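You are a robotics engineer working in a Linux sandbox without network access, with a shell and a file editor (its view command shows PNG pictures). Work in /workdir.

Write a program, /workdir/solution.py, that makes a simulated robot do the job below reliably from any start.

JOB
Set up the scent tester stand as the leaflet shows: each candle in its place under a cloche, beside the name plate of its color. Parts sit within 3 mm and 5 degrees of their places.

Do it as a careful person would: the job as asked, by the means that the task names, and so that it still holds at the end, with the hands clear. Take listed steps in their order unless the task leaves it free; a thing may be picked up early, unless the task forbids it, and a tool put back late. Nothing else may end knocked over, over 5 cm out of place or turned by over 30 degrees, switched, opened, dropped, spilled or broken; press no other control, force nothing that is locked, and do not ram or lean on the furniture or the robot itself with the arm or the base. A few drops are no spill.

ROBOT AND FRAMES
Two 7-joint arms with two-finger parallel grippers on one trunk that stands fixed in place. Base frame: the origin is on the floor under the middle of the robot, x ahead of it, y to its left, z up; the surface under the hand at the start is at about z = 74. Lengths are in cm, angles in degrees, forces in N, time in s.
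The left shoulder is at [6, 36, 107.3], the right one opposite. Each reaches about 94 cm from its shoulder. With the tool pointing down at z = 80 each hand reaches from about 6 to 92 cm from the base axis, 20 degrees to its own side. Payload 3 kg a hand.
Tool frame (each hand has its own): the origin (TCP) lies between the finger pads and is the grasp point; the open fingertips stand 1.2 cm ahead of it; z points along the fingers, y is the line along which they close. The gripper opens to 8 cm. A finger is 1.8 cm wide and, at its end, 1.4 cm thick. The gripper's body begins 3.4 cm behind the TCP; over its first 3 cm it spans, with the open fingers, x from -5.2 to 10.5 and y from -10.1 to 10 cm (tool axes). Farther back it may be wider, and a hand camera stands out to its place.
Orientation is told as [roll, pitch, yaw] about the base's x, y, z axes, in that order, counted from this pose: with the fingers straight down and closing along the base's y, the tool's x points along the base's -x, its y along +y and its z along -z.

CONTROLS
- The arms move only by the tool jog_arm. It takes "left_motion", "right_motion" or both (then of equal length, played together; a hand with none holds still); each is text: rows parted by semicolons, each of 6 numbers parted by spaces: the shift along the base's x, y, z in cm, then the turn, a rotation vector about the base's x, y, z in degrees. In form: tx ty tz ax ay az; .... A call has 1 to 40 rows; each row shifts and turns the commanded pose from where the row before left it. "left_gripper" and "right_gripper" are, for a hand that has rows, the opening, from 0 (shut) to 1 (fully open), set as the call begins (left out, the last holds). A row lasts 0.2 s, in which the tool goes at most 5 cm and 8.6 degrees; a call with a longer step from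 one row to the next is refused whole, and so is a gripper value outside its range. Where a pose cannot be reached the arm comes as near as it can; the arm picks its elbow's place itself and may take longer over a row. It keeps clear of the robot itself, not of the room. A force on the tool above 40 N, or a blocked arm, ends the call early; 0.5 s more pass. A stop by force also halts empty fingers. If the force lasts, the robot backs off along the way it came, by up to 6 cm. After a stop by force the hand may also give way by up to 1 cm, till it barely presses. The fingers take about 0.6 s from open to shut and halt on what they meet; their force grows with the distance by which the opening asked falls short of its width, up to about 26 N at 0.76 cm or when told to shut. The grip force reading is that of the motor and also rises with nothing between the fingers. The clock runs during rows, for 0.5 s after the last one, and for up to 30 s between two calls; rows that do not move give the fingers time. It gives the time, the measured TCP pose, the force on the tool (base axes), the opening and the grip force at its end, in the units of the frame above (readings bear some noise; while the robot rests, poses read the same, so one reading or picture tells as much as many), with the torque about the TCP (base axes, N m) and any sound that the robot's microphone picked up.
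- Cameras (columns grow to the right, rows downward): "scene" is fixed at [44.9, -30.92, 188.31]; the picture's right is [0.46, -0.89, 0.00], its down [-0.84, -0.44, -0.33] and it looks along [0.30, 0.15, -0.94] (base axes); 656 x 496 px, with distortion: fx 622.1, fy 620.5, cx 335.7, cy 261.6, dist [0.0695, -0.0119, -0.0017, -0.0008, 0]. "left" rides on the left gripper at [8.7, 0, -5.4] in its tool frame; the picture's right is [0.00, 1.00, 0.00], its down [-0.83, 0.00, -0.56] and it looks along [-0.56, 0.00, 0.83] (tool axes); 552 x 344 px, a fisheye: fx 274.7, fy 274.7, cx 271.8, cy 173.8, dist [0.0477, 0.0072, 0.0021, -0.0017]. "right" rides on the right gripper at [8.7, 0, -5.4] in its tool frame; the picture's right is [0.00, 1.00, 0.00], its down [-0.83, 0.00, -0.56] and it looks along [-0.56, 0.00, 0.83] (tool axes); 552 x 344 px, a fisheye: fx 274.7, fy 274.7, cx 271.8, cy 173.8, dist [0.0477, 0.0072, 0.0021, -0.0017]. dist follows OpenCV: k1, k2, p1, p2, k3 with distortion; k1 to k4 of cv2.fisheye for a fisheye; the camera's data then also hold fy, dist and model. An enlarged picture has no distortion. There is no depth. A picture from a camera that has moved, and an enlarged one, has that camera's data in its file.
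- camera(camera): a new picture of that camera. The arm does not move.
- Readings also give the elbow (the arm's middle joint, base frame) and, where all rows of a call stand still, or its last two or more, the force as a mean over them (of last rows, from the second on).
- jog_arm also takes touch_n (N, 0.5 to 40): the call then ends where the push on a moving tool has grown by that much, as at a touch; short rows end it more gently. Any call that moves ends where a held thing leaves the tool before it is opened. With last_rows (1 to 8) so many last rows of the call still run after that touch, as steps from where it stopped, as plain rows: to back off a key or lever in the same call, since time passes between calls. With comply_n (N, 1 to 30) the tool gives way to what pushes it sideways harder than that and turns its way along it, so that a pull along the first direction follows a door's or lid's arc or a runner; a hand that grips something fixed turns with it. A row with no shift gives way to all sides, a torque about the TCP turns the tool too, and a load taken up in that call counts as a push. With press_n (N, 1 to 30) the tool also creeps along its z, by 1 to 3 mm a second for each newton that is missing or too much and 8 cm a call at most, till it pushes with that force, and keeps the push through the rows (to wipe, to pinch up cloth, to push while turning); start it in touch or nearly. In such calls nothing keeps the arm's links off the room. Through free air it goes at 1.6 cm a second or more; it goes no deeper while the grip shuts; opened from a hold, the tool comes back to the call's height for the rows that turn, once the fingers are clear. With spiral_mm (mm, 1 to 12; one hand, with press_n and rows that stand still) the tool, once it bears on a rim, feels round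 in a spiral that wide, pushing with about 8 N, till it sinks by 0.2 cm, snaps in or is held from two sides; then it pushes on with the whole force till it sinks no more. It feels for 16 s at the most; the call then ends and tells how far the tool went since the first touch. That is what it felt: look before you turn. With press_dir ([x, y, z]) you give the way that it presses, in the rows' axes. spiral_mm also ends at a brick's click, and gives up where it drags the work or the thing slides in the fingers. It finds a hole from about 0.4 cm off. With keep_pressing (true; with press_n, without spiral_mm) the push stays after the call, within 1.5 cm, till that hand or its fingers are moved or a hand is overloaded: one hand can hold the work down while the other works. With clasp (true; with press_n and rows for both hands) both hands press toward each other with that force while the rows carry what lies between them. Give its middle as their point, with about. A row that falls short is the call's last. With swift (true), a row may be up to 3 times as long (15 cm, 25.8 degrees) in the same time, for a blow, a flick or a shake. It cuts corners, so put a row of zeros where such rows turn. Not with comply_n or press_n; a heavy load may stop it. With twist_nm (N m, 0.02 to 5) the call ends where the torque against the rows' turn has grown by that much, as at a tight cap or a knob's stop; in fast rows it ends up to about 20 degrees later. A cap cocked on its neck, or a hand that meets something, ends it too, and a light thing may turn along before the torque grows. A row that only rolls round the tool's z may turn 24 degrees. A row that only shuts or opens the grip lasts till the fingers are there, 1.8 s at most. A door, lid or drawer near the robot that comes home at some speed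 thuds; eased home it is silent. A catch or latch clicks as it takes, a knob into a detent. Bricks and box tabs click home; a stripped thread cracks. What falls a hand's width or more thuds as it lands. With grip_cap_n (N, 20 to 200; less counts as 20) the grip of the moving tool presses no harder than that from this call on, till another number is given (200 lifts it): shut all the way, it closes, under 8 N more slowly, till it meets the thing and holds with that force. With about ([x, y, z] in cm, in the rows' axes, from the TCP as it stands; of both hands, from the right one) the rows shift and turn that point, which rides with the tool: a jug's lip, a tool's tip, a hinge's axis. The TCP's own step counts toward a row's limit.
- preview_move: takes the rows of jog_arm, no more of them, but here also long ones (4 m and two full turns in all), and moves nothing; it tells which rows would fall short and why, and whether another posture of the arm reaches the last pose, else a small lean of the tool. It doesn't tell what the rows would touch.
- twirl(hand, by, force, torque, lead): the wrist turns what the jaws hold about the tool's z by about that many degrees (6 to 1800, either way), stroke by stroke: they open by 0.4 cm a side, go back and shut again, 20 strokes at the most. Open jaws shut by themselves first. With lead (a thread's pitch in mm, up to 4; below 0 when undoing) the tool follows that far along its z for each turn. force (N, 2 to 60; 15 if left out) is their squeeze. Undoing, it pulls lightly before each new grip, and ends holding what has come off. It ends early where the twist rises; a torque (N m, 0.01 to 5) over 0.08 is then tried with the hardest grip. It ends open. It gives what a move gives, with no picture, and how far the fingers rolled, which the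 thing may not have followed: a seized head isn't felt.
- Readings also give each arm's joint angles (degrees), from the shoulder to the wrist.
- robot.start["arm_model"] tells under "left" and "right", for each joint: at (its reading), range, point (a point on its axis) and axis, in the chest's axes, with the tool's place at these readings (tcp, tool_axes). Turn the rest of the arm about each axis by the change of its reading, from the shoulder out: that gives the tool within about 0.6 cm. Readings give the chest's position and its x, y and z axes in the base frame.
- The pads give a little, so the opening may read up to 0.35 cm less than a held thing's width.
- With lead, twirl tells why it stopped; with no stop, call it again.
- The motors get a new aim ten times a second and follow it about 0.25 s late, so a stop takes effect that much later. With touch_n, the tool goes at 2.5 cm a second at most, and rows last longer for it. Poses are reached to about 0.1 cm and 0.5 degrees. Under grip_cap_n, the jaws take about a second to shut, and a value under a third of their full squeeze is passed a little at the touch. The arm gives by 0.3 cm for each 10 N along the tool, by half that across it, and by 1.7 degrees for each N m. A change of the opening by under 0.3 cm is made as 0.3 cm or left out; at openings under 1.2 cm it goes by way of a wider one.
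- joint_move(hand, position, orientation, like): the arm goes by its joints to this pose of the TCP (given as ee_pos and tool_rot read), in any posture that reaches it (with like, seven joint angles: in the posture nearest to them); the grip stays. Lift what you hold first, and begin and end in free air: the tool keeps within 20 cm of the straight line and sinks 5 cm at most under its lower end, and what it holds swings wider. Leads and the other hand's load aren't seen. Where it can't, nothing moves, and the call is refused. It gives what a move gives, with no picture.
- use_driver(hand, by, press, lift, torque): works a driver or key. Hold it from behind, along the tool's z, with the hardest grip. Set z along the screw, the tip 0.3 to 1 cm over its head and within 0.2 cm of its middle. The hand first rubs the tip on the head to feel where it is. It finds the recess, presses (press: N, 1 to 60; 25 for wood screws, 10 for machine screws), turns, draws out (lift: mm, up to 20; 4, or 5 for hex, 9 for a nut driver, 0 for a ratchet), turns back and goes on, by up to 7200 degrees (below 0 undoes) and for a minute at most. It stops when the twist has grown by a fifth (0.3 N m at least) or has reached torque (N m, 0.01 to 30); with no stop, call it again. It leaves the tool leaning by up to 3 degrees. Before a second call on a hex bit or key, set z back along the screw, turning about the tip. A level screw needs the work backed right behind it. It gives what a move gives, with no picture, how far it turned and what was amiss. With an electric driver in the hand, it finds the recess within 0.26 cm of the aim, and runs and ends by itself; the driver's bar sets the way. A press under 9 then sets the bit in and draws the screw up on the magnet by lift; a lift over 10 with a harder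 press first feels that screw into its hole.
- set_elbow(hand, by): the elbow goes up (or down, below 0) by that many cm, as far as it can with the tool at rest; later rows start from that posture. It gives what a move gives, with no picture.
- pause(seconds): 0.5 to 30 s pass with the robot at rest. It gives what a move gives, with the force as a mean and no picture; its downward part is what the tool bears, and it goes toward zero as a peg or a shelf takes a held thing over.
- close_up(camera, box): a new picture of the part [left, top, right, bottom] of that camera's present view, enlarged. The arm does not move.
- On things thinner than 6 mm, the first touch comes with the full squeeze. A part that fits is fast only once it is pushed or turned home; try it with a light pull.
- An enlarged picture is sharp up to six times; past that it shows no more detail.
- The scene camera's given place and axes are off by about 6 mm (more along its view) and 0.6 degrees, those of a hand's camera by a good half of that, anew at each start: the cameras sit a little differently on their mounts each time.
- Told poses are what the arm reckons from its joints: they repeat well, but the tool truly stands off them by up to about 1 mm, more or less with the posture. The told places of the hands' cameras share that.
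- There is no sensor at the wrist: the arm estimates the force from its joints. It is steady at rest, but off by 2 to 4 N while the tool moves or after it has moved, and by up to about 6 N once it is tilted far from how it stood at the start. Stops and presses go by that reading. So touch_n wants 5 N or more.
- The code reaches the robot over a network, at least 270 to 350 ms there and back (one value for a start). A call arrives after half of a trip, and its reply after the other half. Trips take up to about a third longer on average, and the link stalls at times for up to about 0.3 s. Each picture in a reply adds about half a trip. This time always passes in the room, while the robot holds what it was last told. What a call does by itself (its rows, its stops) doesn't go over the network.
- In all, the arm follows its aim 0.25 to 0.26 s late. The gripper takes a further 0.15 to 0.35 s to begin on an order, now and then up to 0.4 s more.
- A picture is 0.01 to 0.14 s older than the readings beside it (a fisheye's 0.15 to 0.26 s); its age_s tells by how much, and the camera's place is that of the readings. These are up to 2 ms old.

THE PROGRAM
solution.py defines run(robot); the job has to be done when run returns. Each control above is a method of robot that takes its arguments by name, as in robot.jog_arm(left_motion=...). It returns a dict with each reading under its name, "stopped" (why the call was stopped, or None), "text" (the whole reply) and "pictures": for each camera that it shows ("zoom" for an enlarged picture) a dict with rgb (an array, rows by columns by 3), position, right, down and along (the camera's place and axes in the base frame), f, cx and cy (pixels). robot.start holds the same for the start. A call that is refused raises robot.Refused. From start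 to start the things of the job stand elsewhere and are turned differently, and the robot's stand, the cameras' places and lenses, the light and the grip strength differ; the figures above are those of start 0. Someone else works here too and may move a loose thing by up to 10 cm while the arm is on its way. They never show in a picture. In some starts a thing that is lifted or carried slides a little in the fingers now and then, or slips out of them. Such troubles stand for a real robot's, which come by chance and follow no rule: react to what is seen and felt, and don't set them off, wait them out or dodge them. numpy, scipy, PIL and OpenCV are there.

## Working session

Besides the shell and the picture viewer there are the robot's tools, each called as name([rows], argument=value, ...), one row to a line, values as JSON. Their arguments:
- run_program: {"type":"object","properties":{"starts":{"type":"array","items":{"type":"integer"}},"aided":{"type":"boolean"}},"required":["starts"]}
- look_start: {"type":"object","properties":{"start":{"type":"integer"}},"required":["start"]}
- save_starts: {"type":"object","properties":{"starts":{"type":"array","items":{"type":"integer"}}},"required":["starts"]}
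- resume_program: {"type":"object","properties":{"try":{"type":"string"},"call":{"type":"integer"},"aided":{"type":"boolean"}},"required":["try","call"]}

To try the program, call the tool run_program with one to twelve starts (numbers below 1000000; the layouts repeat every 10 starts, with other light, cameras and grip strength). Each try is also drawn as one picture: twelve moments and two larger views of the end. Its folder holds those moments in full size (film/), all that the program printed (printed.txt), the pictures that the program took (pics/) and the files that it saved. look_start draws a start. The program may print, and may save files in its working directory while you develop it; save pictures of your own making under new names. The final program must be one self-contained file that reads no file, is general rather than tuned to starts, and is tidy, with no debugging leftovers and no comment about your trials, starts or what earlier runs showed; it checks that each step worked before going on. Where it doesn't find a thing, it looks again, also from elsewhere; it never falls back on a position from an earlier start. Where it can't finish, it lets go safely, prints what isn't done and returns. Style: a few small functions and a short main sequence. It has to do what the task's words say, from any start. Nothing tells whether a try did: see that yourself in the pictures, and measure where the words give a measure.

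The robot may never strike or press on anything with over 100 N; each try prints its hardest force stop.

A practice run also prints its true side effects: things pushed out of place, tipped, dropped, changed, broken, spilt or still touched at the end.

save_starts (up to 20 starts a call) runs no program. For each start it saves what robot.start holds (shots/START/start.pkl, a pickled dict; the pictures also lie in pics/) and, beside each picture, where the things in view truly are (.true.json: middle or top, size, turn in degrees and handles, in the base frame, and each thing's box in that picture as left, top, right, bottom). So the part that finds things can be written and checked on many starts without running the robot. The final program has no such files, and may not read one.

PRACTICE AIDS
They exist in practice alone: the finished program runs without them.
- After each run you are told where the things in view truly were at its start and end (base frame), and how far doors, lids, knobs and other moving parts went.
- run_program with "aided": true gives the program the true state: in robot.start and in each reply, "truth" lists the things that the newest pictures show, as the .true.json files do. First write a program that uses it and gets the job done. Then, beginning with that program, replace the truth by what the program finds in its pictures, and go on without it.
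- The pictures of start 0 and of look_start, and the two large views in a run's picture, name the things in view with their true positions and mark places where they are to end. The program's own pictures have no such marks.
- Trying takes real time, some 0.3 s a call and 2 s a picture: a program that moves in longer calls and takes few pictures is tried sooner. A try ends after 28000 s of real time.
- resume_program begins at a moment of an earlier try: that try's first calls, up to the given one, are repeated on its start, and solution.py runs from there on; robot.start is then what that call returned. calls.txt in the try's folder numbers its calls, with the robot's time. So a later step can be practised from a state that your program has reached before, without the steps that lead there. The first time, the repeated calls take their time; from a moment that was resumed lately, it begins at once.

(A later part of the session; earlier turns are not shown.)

```bash
cd /workdir; cat src/a_geo.py src/b_fit.py
```

```text
"""Sets up the scent tester stand with two arms and their hand cameras. Lengths in cm, angles in degrees."""
from collections import namedtuple
from functools import lru_cache
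from itertools import islice, product

import cv2
import numpy as np
from scipy.spatial.transform import Rotation

# ---------------------------------------------------------------- poses

HANDS = ("left", "right")
UP = np.array([0.0, 0.0, 1.0])
DOWN = np.diag([-1.0, 1.0, -1.0])  # the tool's axes with its fingers straight down


def rot(axes, angles):
    return Rotation.from_euler(axes, angles, degrees=True).as_matrix()


def pose(place=(0, 0, 0), axes=np.eye(3)):
    T = np.eye(4)
    T[:3, :3], T[:3, 3] = axes, place
    return T


def flat(x, y, z, yaw=0.0):
    return pose((x, y, z), rot("z", yaw))


def twist(step):
    """The pose for a shift and a rotation vector."""
    return pose(step[:3], Rotation.from_rotvec(step[3:], degrees=True).as_matrix())


def shifted(T, by):
    return pose(T[:3, 3] + by, T[:3, :3])


def between(A, B):
    """Shift and rotation vector, in base axes, that take pose A to pose B."""
    return np.r_[B[:3, 3] - A[:3, 3], Rotation.from_matrix(B[:3, :3] @ A[:3, :3].T).as_rotvec(degrees=True)]


def moved(T, step):
    return pose(T[:3, 3] + step[:3], twist(step)[:3, :3] @ T[:3, :3])


def apply(T, points):
    return np.asarray(points) @ T[:3, :3].T + T[:3, 3]


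def yaw_of(T):
    return np.degrees(np.arctan2(T[1, 0], T[0, 0]))


def norm(v):
    return np.linalg.norm(v, axis=-1)


def unit(v):
    return v / (norm(v)[..., None] + 1e-12)


inv = np.linalg.inv

# ---------------------------------------------------------------- the kit
# A part's origin is the middle of its foot; seen from the stand's front, x runs right, y back and z up.
# A solid is a row: middle, half sizes, 1 if it is an upright cylinder.


def block(x, y, z):
    lo, hi = np.transpose([x, y, z])
    return np.r_[(lo + hi) / 2, (hi - lo) / 2, 0]


def drum(radius, z):
    return np.r_[0, 0, np.mean(z), radius, radius, (z[1] - z[0]) / 2, 1]


def loop(points):
    return list(zip(points, np.roll(points, -1, axis=0)))


def oblong(x, y, z, dx, dy):
    return np.array([(x + a * dx / 2, y + b * dy / 2, z) for a, b in ((-1, -1), (1, -1), (1, 1), (-1, 1))])


def ring(x, y, z, radius, n=20):
    a = np.arange(n) * 2 * np.pi / n
    radius *= 1 + (np.pi / n) ** 2 / 3
    return np.c_[x + radius * np.cos(a), y + radius * np.sin(a), np.full(n, z)]


def prism(outline, by):
    outline = np.array(outline, float)
    return loop(outline) + loop(outline + by) + list(zip(outline, outline + by))


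def lathe(profile):
    """Points and normals of the surface that a profile of (radius, height) sweeps about z."""
    (r, z), (dr, dz) = ((profile[1:] + profile[:-1]) / 2).T, unit(np.diff(profile, axis=0)).T
    out = unit(ring(0, 0, 0, 1, 72))[:, None]
    return [(a[:, None] * out + b[:, None] * UP).reshape(-1, 3) for a, b in ((r, z), (dz, -dr))]


def arc(z, radius, rise, first, last):
    a = np.radians(np.linspace(first, last, 28))
    return np.c_[radius * np.cos(a), z + rise * np.sin(a)]


class Shape:
    """Solids, which hide things and are kept clear of, and edges and round faces, which are fitted to pictures."""

    def __init__(self, solids, lines=(), profile=(), piece=1.2, faint=0.05):
        self.solids, self.faint = np.array(solids), faint
        self.skin = lathe(np.reshape(profile, (-1, 2)))
        self.pieces = []
        for a, b in lines:
            cuts = np.linspace(a, b, int(np.ceil(norm(b - a) / piece)) + 1)
            self.pieces += zip(cuts[:-1], cuts[1:])
        self.pieces = np.reshape(self.pieces, (-1, 2, 3))


def slab(dx, dy, dz, marks=(), piece=1.2):
    lines = prism(oblong(0, 0, 0, dx, dy), (0, 0, dz)) + [line for mark in marks for line in loop(mark)]
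    return Shape([block((-dx / 2, dx / 2), (-dy / 2, dy / 2), (0, dz))], lines, piece=piece)


def pot(radius, height, rings):
    lines = [line for r, z in [(radius, 0), (radius, height), *rings] for line in loop(ring(0, 0, z, r))]
    return Shape([drum(radius, (0, height))], lines, np.linspace((radius, 0), (radius, height), 8))


GROOVE = np.array([12.0, 2.2, 0.6])  # where the right side's foot stands in the base
WELL = np.array([0.0, -8.6, 1.0])  # where the cup stands in the base
STEPS = ((0, -5.0, 4.0), (0, 1.72, 8.8))  # where the tiers lie on a side
NOTCH = (0, 6.6, 14.7)  # where the header's foot is on a side
SLOT = np.array([2.8, 0, 0.4])  # where the right plate stands in a tier
DISH = np.array([8.3, 0, 0.8])  # where the right candle stands in a tier

SIDE_OUTLINE = [(-8, 0), (-8, 4), (-6.07, 4), (-6.07, 5.4), (-3.95, 5.4), (-3.95, 4), (-1.44, 4), (-1.44, 8.8),
                (0.67, 8.8), (0.67, 10.2), (2.78, 10.2), (2.78, 8.8), (5.1, 8.8), (5.1, 18), (6.2, 18),
                (6.2, 16.3), (7, 16.3), (7, 18), (8, 18), (8, 0)]
SHAPES = {
    "base": slab(28, 22.4, 1.6, [oblong(x, GROOVE[1], 1.6, 1, 16.1) for x in (-12, 12)]
                 + [ring(0, WELL[1], 1.6, 1.9)], piece=2.0),
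    "side": Shape([block((-0.45, 0.45), y, (0, z)) for y, z in (
        ((-8, 8), 4), ((-6.07, -3.95), 5.4), ((-1.44, 8), 8.8), ((0.67, 2.78), 10.2), ((5.1, 8), 16.3),
        ((5.1, 6.2), 18), ((7, 8), 18))], prism([(-0.45, y, z) for y, z in SIDE_OUTLINE], (0.9, 0, 0))),
    "tier": slab(27, 5.8, 1.2, [mark for s in (-1, 1) for mark in (
        oblong(12 * s, 0, 1.2, 1, 2.3), oblong(SLOT[0] * s, 0, 1.2, 4.5, 0.44), ring(DISH[0] * s, 0, 1.2, 2, 16))]),
    "header": slab(27, 0.6, 4.6),
    "plate": slab(4.4, 0.3, 4, piece=0.7),
    "candle": pot(1.9, 2.4, [(1.83, 2.4), (1.9, 0.72), (1.9, 1.92)]),
    "cup": pot(1.8, 3, [(1.53, 3)]),
    "cloche": Shape([drum(2.45, (0, 3.8)), drum(2, (3.8, 4.4)), drum(1.3, (4.4, 4.85)), drum(0.77, (4.85, 6.55))],
                    loop(ring(0, 0, 0, 2.43, 24)),
                    np.r_[np.linspace((2.43, 0), (2.43, 2.7), 9), arc(2.95, 2.43, 1.9, 0, 80),
                          arc(5.8, 0.77, 0.77, -55, 90)], faint=0.03),
    "side rack": slab(10, 18, 1.4),
    "plate rack": slab(12.6, 7.6, 1.2),
    "header rack": slab(28.4, 3.2, 1.6),
    "table": Shape([block((-99, 99), (-99, 99), (-9, 0))]),
}


class Part:
    def __init__(self, kind, T=None, colour=None, shape=None):
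        self.kind, self.T, self.colour = kind, T, colour
        self.shape = shape or SHAPES[kind]
        self.name = f"{colour} {kind}" if colour else kind
        self.round = kind in ("candle", "cloche", "cup")

    def points(self, T=None):
        return apply(self.T if T is None else T, np.r_[self.shape.pieces[:, 0], self.shape.skin[0][::41]])


class Solids:
    """The solids of some parts, as they stand."""

    def __init__(self, parts):
        rows = [(apply(p.T, s[:3]), p.T[:3, :3], s[3:6], s[6], p.kind != "cloche")
                for p in parts for s in p.shape.solids]
        self.middle, self.axes, self.half, self.round, self.opaque = (np.array(column) for column in zip(*rows))

    def local(self, points):
        return (np.reshape(points, (1, -1, 3)) - self.middle[:, None]) @ self.axes

    def distances(self, points):
        """Signed distance from each solid to each point."""
        p = self.local(points)
        q = np.abs(p) - self.half[:, None]
        drums = self.round > 0
        q[drums, :, 0] = np.hypot(p[drums, :, 0], p[drums, :, 1]) - self.half[drums, :1]
        q[drums, :, 1] = -99
        return norm(np.maximum(q, 0)) + np.minimum(q.max(-1), 0)

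    def distance(self, points):
        return self.distances(points).min(0)

    def room(self, balls):
        """The room between each solid and some balls."""
        return (self.distances(balls[:, :3]) - balls[:, 3]).min(1)

    def hide(self, eye, points, shrink=0.03):
        """Which points lie behind a solid, seen from the eye."""
        start = self.local(eye)
        ray = self.local(points) - start + 1e-9
        half = self.half[:, None] - shrink
        a, b = (-half - start) / ray, (half - start) / ray
        enter, leave = np.minimum(a, b).max(-1), np.maximum(a, b).min(-1)
        square, lead = (ray[..., :2] ** 2).sum(-1), -(ray * start)[..., :2].sum(-1)
        root = np.sqrt(np.maximum(lead ** 2 - square * ((start[..., :2] ** 2).sum(-1) - half[..., 0] ** 2), 0))
        drums = self.round[:, None] > 0
        enter = np.where(drums, np.maximum(enter, (lead - root) / square), enter)
        leave = np.where(drums, np.minimum(leave, (lead + root) / square), leave)
        return ((0 < enter) & (enter < leave) & (enter < 1))[self.opaque].any(0)


# ---------------------------------------------------------------- fitting the kit's edges to pictures


class View:
    """A picture, the pose T of its camera, and the hands that may hide things in it."""

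    def __init__(self, hand, picture, mount=np.eye(4), screens=()):
        self.hand, self.lens, self.screens = hand, picture, list(screens)
        self.told = pose(picture["position"], np.transpose([picture[k] for k in ("right", "down", "along")]))
        self.T = self.told @ mount
        self.image = cv2.GaussianBlur(picture["rgb"].astype(np.float32), (0, 0), 0.8)

    def project(self, points):
        lens, p = self.lens, apply(inv(self.T), points)
        if lens.get("model") == "fisheye":
            r = norm(p[..., :2]) + 1e-9
            t = np.arctan2(r, p[..., 2])
            scale = t * np.polyval([*lens["dist"][::-1], 1], np.minimum(t * t, 1.7)) / r
        else:
            scale = 1 / np.maximum(p[..., 2], 1e-3)
        return p[..., :2] * scale[..., None] * [lens["f"], lens.get("fy", lens["f"])] + [lens["cx"], lens["cy"]]

    def holds(self, pixels, margin=3):
        return ((pixels > margin) & (pixels < np.array(self.image.shape[1::-1]) - 1 - margin)).all(-1)

    def sample(self, pixels, image=None):
        image = self.image if image is None else image
        rows = np.clip(pixels, -9, 9999).astype(np.float32).reshape(len(pixels), -1, 2)
        values = cv2.remap(image, rows, None, cv2.INTER_LINEAR, borderMode=cv2.BORDER_REPLICATE)
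        return values.reshape(pixels.shape[:-1] + image.shape[2:])


def outline(part, eye):
    """Short pieces of a part's edges, and of its round faces where they turn away from the eye."""
    points, normals = part.shape.skin
    rays = unit(points - apply(inv(part.T), eye))
    grazing = np.flatnonzero(np.abs((rays * normals).sum(-1)) < 0.06)
    grazing = grazing[np.unique(np.round(points[grazing] / 0.5), axis=0, return_index=True)[1]]
    along = 0.2 * np.cross(normals[grazing], rays[grazing])
    return apply(part.T, np.r_[part.shape.pieces, np.stack([points[grazing] - along, points[grazing] + along], 1)])


def find_edges(view, part, solids, reach):
    """For each piece in sight: its middle, the direction across it, and the offsets and strengths of edges near it."""
    pieces = outline(part, view.T[:3, 3])
    ends = view.project(pieces)
    shown = view.holds(ends).all(-1) & (norm(ends[:, 1] - ends[:, 0]) > 1.5)
    shown[shown] = ~solids.hide(view.T[:3, 3], pieces[shown].mean(1))
    if not shown.any():
        return np.zeros((0, 3)), np.zeros((0, 3)), np.zeros((0, PEAKS)), np.zeros((0, PEAKS))
    pieces, middle = pieces[shown], pieces[shown].mean(1)
    line = view.project(np.linspace(pieces[:, 0], pieces[:, 1], 9, axis=1)[:, 1:-1])
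    normal = unit(line[:, -1] - line[:, 0]) @ [[0, 1], [-1, 0]]
    slope = ((view.project(middle[:, None] + 0.01 * np.eye(3)) - view.project(middle)[:, None]) * normal[:, None]).sum(-1)
    scale = 100 * norm(slope)[:, None]
    width = int(reach * np.median(scale)) + PEAKS
    steps = np.arange(-width, width + 1.0)
    profile = view.sample(line[:, :, None] + steps[:, None] * normal[:, None, None]).mean(1)
    change = norm((profile[:, 2:] - profile[:, :-2]) / (profile[:, 2:] + profile[:, :-2] + 30))
    before, here, after = change[:, :-2], change[:, 1:-1], change[:, 2:]
    offset = (steps[2:-2] + (after - before) / (2 * np.maximum(2 * here - before - after, 1e-9))) / scale
    strength = (here > before) * (here >= after) * here ** 2 / (here ** 2 + part.shape.faint ** 2)
    best = np.argsort(-strength / (1 + (offset / reach) ** 2), axis=1)[:, :PEAKS]
    sharp = BLUR / (0.7 * BLUR + 0.35 / scale)
    return middle, sharp * unit(slope), sharp * np.take_along_axis(offset, best, 1), np.take_along_axis(strength, best, 1)


def best_step(J, offset, strength, so_far, reach, starts):
    """The step that brings most pieces onto edges, by narrowing robust least squares from several starts."""
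    steps = np.random.default_rng(0).normal(size=(starts, J.shape[1])) * np.linspace(0, 1.5, starts)[:, None]
    for width in np.geomspace(max(reach / 5, BLUR), BLUR, 10):
        miss = offset - (steps @ J.T)[..., None]
        belief = strength * np.exp(-0.5 * np.minimum(miss / width, 9) ** 2)
        support = belief.sum(-1)
        weight = belief / (support[..., None] + 0.3) / width ** 2
        A = (J.T * weight.sum(-1)[:, None]) @ J + np.eye(J.shape[1])
        steps = np.linalg.solve(A, ((weight * offset).sum(-1) @ J - so_far)[..., None])[..., 0]
    best = np.argmax(np.log(support + 0.3).sum(-1) - 0.5 * norm(steps + so_far) ** 2)
    return steps[best], np.minimum(support[best], 1)


def fit(freedoms, parts, views, others=(), reach=1.0):
    """Moves parts and cameras till the parts' edges lie on those in the views. Gives the share that does, by part.

    A freedom is (things, spread) for things that each move alike in their own axes, or (things, spread, pivot)
    for things that move as one. The spread says how far each shift and turn may be expected to go.
    """
    so_far = np.zeros(6 * len(freedoms))
    for reach, starts in ((reach, 100), (min(reach, 0.4), 1), (0.2, 1)):
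        rows, owners = [], []
        for view in views:
            solids = Solids([*parts, *others, *view.screens])
            for part in parts:
                middle, across, offset, strength = find_edges(view, part, solids, reach)
                J = np.zeros((len(middle), len(freedoms), 6))
                for k, (things, spread, *pivot) in enumerate(freedoms):
                    for thing in {part, view} & set(things):
                        T = pivot[0] if pivot else thing.T
                        turn = np.radians(np.cross(middle - T[:3, 3], across))
                        J[:, k] = np.c_[across @ T[:3, :3], turn @ T[:3, :3]] * spread * (1 if thing is part else -1)
                rows.append((J.reshape(len(J), len(so_far)), offset, strength))
                owners += [part] * len(J)
        if not owners:
            return dict.fromkeys(parts, 0.0)
        step, support = best_step(*map(np.concatenate, zip(*rows)), so_far, reach, starts)
        so_far += step
        for (things, spread, *pivot), u in zip(freedoms, step.reshape(-1, 6)):
            for thing in things:
                T = pivot[0] if pivot else thing.T
                thing.T = T @ twist(u * spread) @ inv(T) @ thing.T
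    owned = {part: support[[owner is part for owner in owners]] for part in parts}
    return {part: values.sum() / (len(values) + 4) for part, values in owned.items()}


PEAKS = 6  # edges kept for each piece
BLUR = 0.05  # how far off an edge a piece may lie and still count
```

```bash
cd /workdir; cat src/c_search.py src/d_arm.py
```

```text
# ---------------------------------------------------------------- searching the table

CELL = 0.4
GRID = np.stack(np.meshgrid(np.arange(53, 98, CELL), np.arange(-85, 65, CELL), [0.0], indexing="ij"), -1)[:, :, 0]
TINTS = {  # log of red to green, of blue to green and of green, each against the table's grey
    "base": (0.3, -0.25, -0.6), "tier": (0.2, -0.35, 0.42), "header": (-0.07, -0.1, -0.95),
    "purple": (0.28, 0.42, -0.1), "green": (-0.3, -0.54, 0.15), "yellow": (0.18, -0.95, 0.4), "pink": (0.43, 0.04, 0.1)}
FOOT = {"side": 0.5, "header": 0.6, "plate": 0.6}  # how high these stand in their racks
LEVELS = {"base": [1.5], "tier": [1.1], "candle": [2.3], "header": [2, 4], "plate": [0.8, 3.7]}
YAWS = {"base": range(-180, 180, 4), "tier": range(-90, 90, 3), "side": (-96, -90, -84),
        "header": range(-108, -71, 6), "plate": range(-120, -59, 15)}


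def in_sight(view, points):
    pixels = view.project(points)
    return pixels, view.holds(pixels) & ~Solids(view.screens).hide(view.T[:3, 3], points).reshape(points.shape[:-1])


def likeness(view, tint, table):
    """For each pixel, how near its colour is to a tint."""
    logs = np.log(view.image + 4)
    pixels, shown = in_sight(view, GRID[::3, ::3] + table * UP)
    samples = view.sample(pixels, logs)[shown]
    grey = samples[np.argsort(np.abs(samples[:, 0] - samples[:, 2]))[:len(samples) // 2]]
    miss = (logs - np.median(grey, 0)) @ [[1, 0, 0], [-1, -1, 1], [0, 1, 0]] - tint
    return np.exp(-0.5 * norm(miss / [0.1, 0.07 + 0.2 * abs(tint[1]), 0.4]) ** 2).astype(np.float32)


def colour_scores(part, views, table, yaws):
    """For each yaw and place, how well the part's colour fills its body and stays out of its surroundings."""
    images = [likeness(view, TINTS[part.colour or part.kind], table) for view in views]
    steps = np.arange(-45, 46) * CELL
    patch = np.stack(np.meshgrid(steps, steps, [0.0], indexing="ij"), -1)[:, :, 0]
    scores = np.zeros((len(yaws), *GRID.shape[:2]))
    for level in LEVELS[part.kind]:
        sights = [in_sight(view, GRID + (table + FOOT.get(part.kind, 0) + level) * UP) for view in views]
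        votes = sum(view.sample(pixels, image) * shown for view, image, (pixels, shown) in zip(views, images, sights))
        votes = votes / (sum(shown for _, shown in sights) + 0.3)
        for score, yaw in zip(scores, yaws):
            upright = Solids([Part(part.kind, flat(0, 0, -level, yaw))])
            upright.half[:, 2] += 3 * (len(LEVELS[part.kind]) == 1)
            away = upright.distance(patch).reshape(patch.shape[:2])
            inside, around = away < 0.2, (away > 0.5) & (away < 1.7)
            score += cv2.filter2D(votes, -1, inside / inside.sum() - around / around.sum(), borderType=0)
    return scores / len(LEVELS[part.kind])


def edge_scores(part, views, table, yaw):
    """For each place, how well the pictures' edges run along the outline of a part that stands there."""
    scores, counts = np.zeros((2, *GRID.shape[:2]))
    for view in views:
        dy, dx = np.gradient(np.log(view.image + 15), axis=(0, 1))
        xx, xy, yy = (cv2.GaussianBlur(a.sum(-1), (0, 0), 0.8) for a in (dx * dx, dx * dy, dy * dy))
        grain = np.dstack([yy - xx, -2 * xy]) / (xx + yy + part.shape.faint ** 2)[..., None]
        shown = in_sight(view, GRID + (table + 3) * UP)[1]
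        for i, j in product(*(range(0, size, 20) for size in scores.shape)):
            tile = np.s_[i:i + 20, j:j + 20]
            if shown[tile].any():
                middle = GRID[tile].mean((0, 1))
                pieces = outline(Part(part.kind, flat(*middle[:2], table + FOOT.get(part.kind, 0), yaw)), view.T[:3, 3])
                run = np.diff(view.project(pieces), axis=1)[:, 0]
                angle, weight = 2 * np.arctan2(run[:, 1], run[:, 0]), shown[tile] * norm(run).sum()
                found = view.sample(view.project(GRID[tile][:, :, None] - middle + pieces.mean(1)), grain)
                scores[tile] += weight * (found * np.c_[np.cos(angle), np.sin(angle)]).sum(-1).mean(-1)
                counts[tile] += weight
    return scores / (counts + 30)


@lru_cache(1)
def score_map(kind, colour, views, table):
    """For each place, the best score of a kind of part and the yaw that gives it."""
    part, yaws = Part(kind, colour=colour), YAWS.get(kind, [-90])
    if kind in LEVELS:
        scores = colour_scores(part, views, table, yaws)
    else:
        scores = np.array([edge_scores(part, views, table, yaw) for yaw in yaws])
    return scores.max(0), np.take(yaws, scores.argmax(0))


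def search(part, views, table, others=(), near=None):
    """Poses that the part may have, likeliest first, with their scores; only clear of others and near a point."""
    best, yaw = map(np.copy, score_map(part.kind, part.colour, tuple(views), table))
    if near is not None:
        best[norm((GRID - near)[..., :2]) > 14] = -1
    if others:
        best[Solids(others).distance(GRID + (table + 1) * UP).reshape(best.shape) < 1.5] = -1
    while best.max() > 0:
        spot = np.unravel_index(best.argmax(), best.shape)
        yield flat(*GRID[spot][:2], table + FOOT.get(part.kind, 0), yaw[spot]), best[spot]
        best[norm(GRID - GRID[spot]) < 3] = -1


# ---------------------------------------------------------------- the arms

SHOULDER = {"left": np.array([6, 36, 107.3]), "right": np.array([6, -36, 107.3])}
UPPER_ARM, FOREARM, SPAN = 32.66, 39.28, 71.6
CAMERA = np.array([8.7, 0, -5.4])  # in the tool's axes
GAZE = np.array([-0.42, 0, 0.907])  # the middle of the camera's view that the fingers leave free


def aimed(place, yaw=0.0, pitch=0.0):
    """A tool pose that points down, or by the pitch away from its camera's side."""
    return pose(place, rot("yz", (-pitch, yaw)) @ DOWN)


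def bearing(T):
    """A tool pose as place, lean and yaw, in which it can be blended with another without winding up the wrist."""
    x, y, z, w = Rotation.from_matrix(T[:3, :3] @ DOWN).as_quat(canonical=True)
    yaw = 2 * np.degrees(np.arctan2(z, w))
    return np.r_[T[:3, 3], Rotation.from_matrix(rot("z", -yaw) @ T[:3, :3] @ DOWN).as_rotvec(degrees=True)[:2], yaw]


def blend(A, B, shares):
    a, b = bearing(A), bearing(B)
    return [pose(c[:3], rot("z", c[5]) @ twist([0, 0, 0, *c[3:5], 0])[:3, :3] @ DOWN)
            for c in a + np.outer(shares, b - a)]


def joints(hand, T):
    """Elbow, wrist centre and the direction from it to the tool's axis, for a raised elbow."""
    z = T[:3, 2]
    forearm = unit(T[:3, 3] - 20.7 * z - SHOULDER[hand])
    for _ in range(3):
        out = unit(forearm - (forearm @ z) * z)
        wrist = T[:3, 3] - 20.7 * z - 8.8 * out
        length, line = norm(wrist - SHOULDER[hand]), unit(wrist - SHOULDER[hand])
        along = min((length ** 2 + UPPER_ARM ** 2 - FOREARM ** 2) / (2 * length), UPPER_ARM)
        elbow = SHOULDER[hand] + along * line + np.sqrt(UPPER_ARM ** 2 - along ** 2) * unit(UP - line[2] * line)
        forearm = unit(wrist - elbow)
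    return elbow, wrist, out


def wrist_turn(hand, T):
    ahead = joints(hand, T)[1] - SHOULDER[hand]
    return abs(bearing(T)[5] - np.degrees(np.arctan2(ahead[1], ahead[0])))


def reaches(hand, T, spare=0.3):
    elbow, wrist, out = joints(hand, T)
    forearm = unit(wrist - elbow)
    return (28 < norm(wrist - SHOULDER[hand]) < SPAN - spare and wrist[0] > 30 and forearm @ T[:3, 2] < 0.95
            and T[:3, 2] @ unit(UP - forearm[2] * forearm) < -0.15 and wrist_turn(hand, T) < 145)


def drawn_in(hand, T):
    """The pose, brought nearer to the shoulder if it is out of reach."""
    for _ in range(4):
        line = joints(hand, T)[1] - SHOULDER[hand]
        T = shifted(T, -max(norm(line) - SPAN, 0) * unit(line * [1, 1, 0]))
    return T


@lru_cache(None)
def gripper(gap):
    """The hand's shape for an opening, and balls (x, y, z, radius) that fill it."""
    fingers = [block((-0.9, 0.9), sorted(side * (gap / 2 + np.array(y))), z) for side in (-1, 1) for y, z in (
        ((0, 1.45), (-0.7, 1.2)), ((1, 2.1), (-1.6, -0.7)), ((1.2, 2.7), (-3.4, -1.6)))]
    body = [block((-2.3, 2.3), (-10.2, 10.2), (-10.5, -3.4)), block((-5.3, -2.3), (-1.9, 1.9), (-8, -4.1)),
            block((7, 11.3), (-1.5, 1.5), (-8.2, -4.5)), block((2.3, 7), (-1, 1), (-9.5, -7))]
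    balls = [(*box[:3] + spot, r) for boxes, r in ((fingers, 0.3), (body, 0.9)) for box in boxes for spot in product(
        *(np.linspace(r - half, half - r, int(np.ceil((half - r) / r)) + 1) for half in box[3:6]))]
    balls += [(0, 0, z, 4.7) for z in (-13, -17, -21)] + [(0, 7, -13, 2.8), (0, -8, -10, 2.2)]
    return Shape(fingers + body + [drum(4.7, (-26, -10.5))]), np.array(balls)


def arm_balls(hand, T, gap):
    """Balls that fill the hand and the arm."""
    elbow, wrist, out = joints(hand, T)
    fork, back = np.cross(T[:3, 2], out), unit(elbow - wrist)
    links = [wrist + a * back + b * fork for a in (0, 6, 12, 18) for b in (0, 7.8)] + [wrist + 4.4 * out]
    links += [*np.linspace(wrist + 22 * back, elbow, 4), *np.linspace(elbow, SHOULDER[hand], 5)]
    balls = gripper(round(gap, 1))[1]
    return np.r_[np.c_[apply(T, balls[:, :3]), balls[:, 3]], np.c_[links, np.full(len(links), 5.4)]]


def apart(balls, others):
    return (norm(balls[:, None, :3] - others[:, :3]) - balls[:, 3:] - others[:, 3]).min()


class Arms:
    def __init__(self, robot):
        self.robot, self.readings = robot, robot.start
        self.mount = {hand: np.eye(4) for hand in HANDS}  # from a camera's told pose to its true one
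        self.lens = {hand: View(hand, robot.start["pictures"][hand]) for hand in HANDS}
        self.seat = {hand: inv(self.tool(hand)) @ self.lens[hand].told for hand in HANDS}

    def tool(self, hand):
        return pose(self.readings[f"{hand}_ee_pos"], rot("xyz", self.readings[f"{hand}_tool_rot"]) @ DOWN)

    def gap(self, hand):
        return self.readings[f"{hand}_finger_gap"]

    def balls(self, hand):
        return arm_balls(hand, self.tool(hand), self.gap(hand))

    def part(self, hand, T=None):
        return Part("hand", self.tool(hand) if T is None else T, shape=gripper(round(max(self.gap(hand), 0), 1))[0])

    def follow(self, hand, poses, gap=None, **options):
        """Takes the tool through the poses, one a row. Tells whether it got to the last without a stop."""
        if gap is not None:
            options[f"{hand}_gripper"] = float(np.clip(gap / 8, 0, 1))
        poses = [self.tool(hand), *poses]
        rows = [" ".join(f"{v:.4f}" for v in between(A, B)) for A, B in zip(poses, poses[1:])]
        for k in range(0, len(rows), 40):
            self.readings = self.robot.jog_arm(**{f"{hand}_motion": ";".join(rows[k:k + 40])}, **options)
            if self.readings["stopped"]:
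                return False
        miss = between(self.tool(hand), poses[-1])
        return norm(miss[:3]) < 0.6 and norm(miss[3:]) < 3

    def glide(self, hand, *stops, pace=3.0, **options):
        """Goes straight from stop to stop, easing in and out, by at most pace cm a row."""
        poses = [self.tool(hand)]
        for stop in stops:
            way = bearing(stop) - bearing(poses[-1])
            rows = int(1.6 * max(norm(way[:3]) / pace, (norm(way[3:5]) + abs(way[5])) / min(8, 4 * pace))) + 1
            poses += blend(poses[-1], stop, np.sin(np.linspace(0, np.pi / 2, rows + 1)[1:]) ** 2)
        return self.follow(hand, [drawn_in(hand, T) for T in poses[1:]], **options)

    def set_gap(self, hand, gap, **options):
        self.follow(hand, [self.tool(hand)] * 7, gap, **options)
        return self.gap(hand)

    def look(self, hand, at=None):
        """A picture from a hand, enlarged round some points if they are given."""
        screens = [self.part(each) for each in HANDS]
        if at is None:
            return View(hand, self.robot.camera(camera=hand)["pictures"][hand], self.mount[hand], screens)
        lens = self.lens[hand]
        lens.T = self.tool(hand) @ self.seat[hand] @ self.mount[hand]
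        pixels, size = lens.project(at), np.array(lens.image.shape[1::-1])
        low, high = np.clip(pixels.min(0) - 20, 0, size - 60), np.clip(pixels.max(0) + 20, 60, size)
        reply = self.robot.close_up(camera=hand, box=[int(v) for v in (*low, *high)])
        return View(hand, reply["pictures"]["zoom"], self.mount[hand], screens)
```

```bash
cd /workdir; cat src/e_bench.py src/f_plan.py
```

```text
# ---------------------------------------------------------------- knowing what stands where

HOME = {"left": aimed((48, 50, 108)), "right": aimed((48, -60, 108))}
STATIONS = {"left": (44, 24, 4, -15), "right": (-14, -33, -52, -71)}
OTHER = {"left": "right", "right": "left"}
COLOURS = ("green", "purple", "pink", "yellow")

# How far a pose may be off: shifts along and turns about its own axes.
LOOSE = np.array([0.5, 0.5, 0.03, 0.1, 0.1, 3])
RACKED = np.array([0.4, 0.4, 0.05, 0.3, 0.3, 3])
HELD = np.array([0.4, 0.1, 0.4, 1.2, 4, 1])
STAND = np.array([0.15, 0.15, 0.08, 0, 0, 0.3])
PLAY = np.array([0.03, 0.03, 0.02, 0.15, 0.15, 0.1])
MOUNT = np.array([0.3, 0.3, 0.4, 0.4, 0.4, 0.4])
SLOP = np.array([0.06, 0.06, 0.06, 0.06, 0.06, 0.06])
SEEN = 0.35  # a part is there if this share of its edges is


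class Trouble(Exception):
    pass


def viewing(target, yaw, pitch, distance):
    """The tool pose whose camera looks at a point."""
    T = aimed(target, yaw, pitch)
    return shifted(T, -T[:3, :3] @ (distance * GAZE + CAMERA))


class Bench(Arms):
    def __init__(self, robot):
        super().__init__(robot)
        self.table = 74.0
        self.parts = []  # all that has been found
        self.stand = []  # the base and the parts in place on it

    def around(self, *without):
        return [Part("table", pose(self.table * UP))] + [part for part in self.parts if part not in without]

    def way(self, hand, T, load=None):
        """Stops on the way to a pose: up, across above everything, and down."""
        here = self.tool(hand)
        points = gripper(8.0)[1][:, :3] if load is None else apply(inv(here), load.points())
        ends = [shifted(P, max(self.table + 22.5 - min(apply(P, points)[:, 2].min(), P[2, 3] - 2), 0) * UP)
                for P in (here, T)]
        return [*ends, T]

    def travel(self, hand, T, load=None, **options):
        if not self.glide(hand, *self.way(hand, T, load), pace=4.5 if load is None else 2.5, **options):
            raise Trouble(f"the {hand} hand was held up on its way")

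    def go_home(self, hand):
        if norm(between(self.tool(hand), HOME[hand])) > 2:
            self.travel(hand, HOME[hand])

    def visit(self, hand, T, **options):
        self.go_home(OTHER[hand])
        self.travel(hand, drawn_in(hand, T), **options)
        return self.look(hand)

    def overview(self, near=None):
        """Pictures from a row of places over the table, or from those near a point."""
        return [self.visit(hand, aimed((58, y, 106)), gap=8) for hand in HANDS for y in STATIONS[hand]
                if near is None or abs(y - near[1]) < 30]

    def circle(self, hand, target):
        """Pictures of a point from several sides."""
        turn = 1 if hand == "right" else -1
        return [self.visit(hand, viewing(target, yaw * turn, pitch, 32), gap=8)
                for yaw, pitch in ((-25, -15), (25, -25), (80, -10), (30, 18))]

    def refit(self, part, views, reach=1.2):
        """Fits a part that stands by itself, and gives the share of its edges that is seen."""
        cameras = [view.T for view in views]
        freedoms = [([part], RACKED if part.kind in FOOT else LOOSE)] + [([view], SLOP) for view in views]
        share = fit(freedoms, [part], views, self.around(part), reach)[part]
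        for view, T in zip(views, cameras):
            view.T = T
        return share

    def find(self, part, views, near=None):
        """Searches the views for a part, and takes the likeliest pose if its edges are there."""
        others, best = [p for p in self.parts if p is not part and "rack" not in p.kind], (0, part.T)
        for T, score in islice(search(part, views, self.table, others, near), 2):
            for turn in (0, 180) if part.kind == "base" else (0,):
                part.T = T @ flat(0, 0, 0, turn)
                share = self.refit(part, sorted(views, key=lambda view: norm(view.T[:3, 3] - T[:3, 3]))[:6])
                if share > SEEN and score > 0.15 and share * score > best[0]:
                    best = (share * score, part.T)
        part.T = best[1]
        return best[0] > 0

    def find_again(self, part):
        """Looks for a part round its last place, then from other sides, then all over the table."""
        near = part.T[:3, 3] * [1, 1, 0] + self.table * UP
        views = self.overview(near)
        if not self.find(part, views, near):
            views += self.circle("left" if near[1] > 0 else "right", near)
            if not self.find(part, views, near) and not self.find(part, views + self.overview()):
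                raise Trouble(f"the {part.name} is not to be seen")

    def add(self, part, views):
        """Finds a part for the first time; if need be with more pictures, which are added to the views."""
        for hand, y in (("right", -45), ("left", 20), ("right", -15), (None, None)):
            if self.find(part, views):
                self.parts.append(part)
                return part
            if hand:
                views += self.circle(hand, np.array([72, y, self.table + 4]))
        raise Trouble(f"no {part.name} is to be seen")

    def calibrate(self, base, views):
        """Learns from pictures of the base how the cameras sit on the hands, and how high the table is."""
        for hand in HANDS[::-1]:
            views += self.circle(hand, base.T[:3, 3])
        mine = [[view for view in views if view.hand == hand] for hand in HANDS]
        fit([([base], np.array([0.5, 0.5, 0.2, 0, 0, 1]))] + [(group, MOUNT) for group in mine], [base], views, reach=1.5)
        self.mount = {hand: inv(group[0].told) @ group[0].T for hand, group in zip(HANDS, mine)}
        self.table = base.T[2, 3]

    def survey(self):
        """Finds the whole kit, and the racks that hold some of it."""
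        views = self.overview()
        self.stand = [self.add(Part("base"), views)]
        self.calibrate(self.stand[0], views)
        for kind, colour in [("tier", None)] * 2 + list(product(["candle"], COLOURS)):
            self.add(Part(kind, colour=colour), views)
        for kind, colours in (("header", [None]), ("side", [None] * 2), ("plate", COLOURS)):
            racked = [self.add(Part(kind, colour=colour), views) for colour in colours]
            middle = np.mean([part.T for part in racked], 0)
            self.parts.append(Part(f"{kind} rack", flat(*middle[:2, 3], self.table, yaw_of(middle))))
        for kind in ["cup"] + ["cloche"] * 4:
            self.add(Part(kind), views)

    def kit(self, kind, colour=None):
        return [part for part in self.parts if (part.kind, part.colour) == (kind, colour) and part not in self.stand]

    def viewpoint(self, hand, part, tools):
        """Where a hand sees most of a part, from another side than the other hand, which is to take these poses."""
        worker = np.concatenate([arm_balls(OTHER[hand], T, 8) for T in tools])
        worker = worker[worker[:, 3] > 0.5][::2]
        points, solids = part.points(), Solids(self.around())
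        screens = Solids(self.around(part) + [self.part(OTHER[hand], tools[0])])
        target, options = points.mean(0), []
        for yaw, pitch, distance in product(range(-120, 121, 20), (10, 25, 40), (25, 33)):
            T = viewing(target, yaw, pitch, distance)
            if reaches(hand, T):
                eye = apply(T, CAMERA)
                across = norm(np.cross(unit(eye - target), unit(apply(tools[0], CAMERA) - target)))
                options.append((np.mean(~screens.hide(eye, points)) * (0.6 + across) - distance / 80, T))
        for _, T in sorted(options, key=lambda option: -option[0]):
            stops = self.way(hand, T)
            passed = [arm_balls(hand, P, 8) for P in [T, *blend(*stops[:2], (1, 0.75, 0.5, 0.25))]]
            if all(solids.room(balls).min() > 2.5 and apart(balls[::2], worker) > 3 for balls in passed):
                return T
        raise Trouble(f"the {hand} hand has no view of the {part.name}")

    def measure(self, part, hand, supports=(), spread=HELD):
        """Fits a part at a hand, and with the other hand's help the parts of the stand that are to bear it."""
        views, tool = [self.look(hand)], self.tool(hand)
        freedoms = [([part], spread, tool)]
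        if supports:
            near = part.points()
            views.append(self.look(OTHER[hand], np.concatenate([near + step for step in np.r_[np.eye(3), -np.eye(3)] * 4])))
            freedoms += [(self.stand, STAND, self.stand[0].T)] + [([view], SLOP) for view in views]
            freedoms += [([support], PLAY) for support in supports if support.kind != "base"]
        fitted = [part, *supports]
        return fit(freedoms, fitted, views, self.around(*fitted), 1.5)


# ---------------------------------------------------------------- choosing grips and places

# A hold: the tool's yaw on the part, the width between the pads, their x and y, and the height of the fingertips.
Hold = namedtuple("Hold", "yaw width x y tips cost drop", defaults=(0, 0))
HOLDS = {
    "side": [Hold(90, 0.9, 0, y, 7, (1.7 - y) / 2) for y in (1.7, 0.3)],
    "tier": [Hold(0, 5.8, x, 0, 0.2, abs(x) / 5) for x in (0, -2, 2, -4, 4)],
    "header": [Hold(yaw, 0.6, 0, 0, tips, cost) for yaw in (0, 180) for tips, cost in ((2.4, 0), (3.2, 1))],
    "plate": [Hold(yaw, 0.3, 0, 0, 2.5) for yaw in (0, 180)] + [Hold(90, 4.4, 0, 0, 2.4), Hold(90, 4.4, 0, 0, 3.45, 3, 0.7)],
    "candle": [Hold(0, 3.8, 0, 0, 0.8)],
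    "cloche": [Hold(0, 1.54, 0, 0, 5.05)],
    "cup": [Hold(0, 3.6, 0, 0, 1.2)],
}
Plan = namedtuple("Plan", "cost hand hold gap grip start end")  # start and end are turns of the part, in its own axes


def turns(part):
    """The turns that leave a part looking the same."""
    return [flat(0, 0, 0, yaw) for yaw in range(0, 360, 15 if part.round else 180 if part.kind == "tier" else 360)]


def tilts():
    """A header beyond reach is pinched askew, and rights itself between the pads as it leaves its rack."""
    return [pose(3.45 * UP) @ pose(axes=rot("x", angle)) @ pose(-3.45 * UP) for angle in range(20, 35, 2)]


def backed(T, distance):
    return T @ pose(-distance * UP)


def strain(hand, T, gap, solids):
    """What it costs to bring a hand to a pose along its fingers and to leave upward; inf if it can't be done."""
    if not reaches(hand, T, 0.1):
        return np.inf
    room = np.inf
    for P in [T, *(backed(T, d) for d in (2, 6, 12)), shifted(T, 4 * UP), shifted(T, 10 * UP), shifted(backed(T, 12), 6 * UP)]:
        room = np.minimum(room, solids.room(arm_balls(hand, drawn_in(hand, P), gap)))
        if room.min() < 0.04:
            return np.inf
    return (np.maximum(1.2 - room, 0) ** 2).sum() + wrist_turn(hand, T) / 300 + (not reaches(hand, T, 0.7))


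def plan_move(bench, part, start, end, without=()):
    """The easiest way to take a part from one pose to another, or None."""
    racked = part.kind == "header" and start[0, 3] > 88
    others, best = bench.around(part, *without), None
    for hand, hold, pitch in product(HANDS, HOLDS[part.kind], (0, 10, -10, 18, -18, 25, -25, 30, 35)):
        height = hold.tips + 1.2 * np.cos(np.radians(pitch)) + 0.9 * abs(np.sin(np.radians(pitch)))
        grip, gap = aimed((hold.x, hold.y, height), hold.yaw, pitch), max(hold.width + 0.8, 3 if racked else 2)
        cost, chosen = hold.cost + abs(pitch) / 50, []
        for T, options in ((shifted(end, hold.drop * UP), turns(part)), (start, tilts() if racked else turns(part))):
            if best and cost > best.cost or cost == np.inf:
                break
            solids = Solids(others + [Part(part.kind, T)])
            costs = [strain(hand, T @ turn @ grip, gap, solids) + 10 * (1 - turn[2, 2]) for turn in options]
            cost, chosen = cost + min(costs), [options[np.argmin(costs)]] + chosen
        if cost < (best.cost if best else np.inf):
            best = Plan(cost, hand, hold, gap, grip, *chosen)
    return best


def free_places(bench, part, keep_off=()):
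    """Poses on the table with room all round for a part, the nearest first."""
    middle, solids = bench.stand[0].T[1, 3], Solids([*bench.around(part)[1:], *keep_off])
    places = []
    for x, y, yaw in product(range(59, 80, 3), np.arange(-58, 56, 2) + middle, (0,) if part.round else (0, 180, -90)):
        T = flat(x, y, bench.table, yaw)
        points = part.points(T)[::3]
        room = solids.distance(points).min()
        if room > 2 and points[:, 0].min() > 56 and np.abs(points[:, 1] - middle).max() < 62:
            places.append((norm(T[:2, 3] - part.T[:2, 3]) - 10 * min(room, 6), T))
    return [T for _, T in sorted(places, key=lambda place: place[0])]
```

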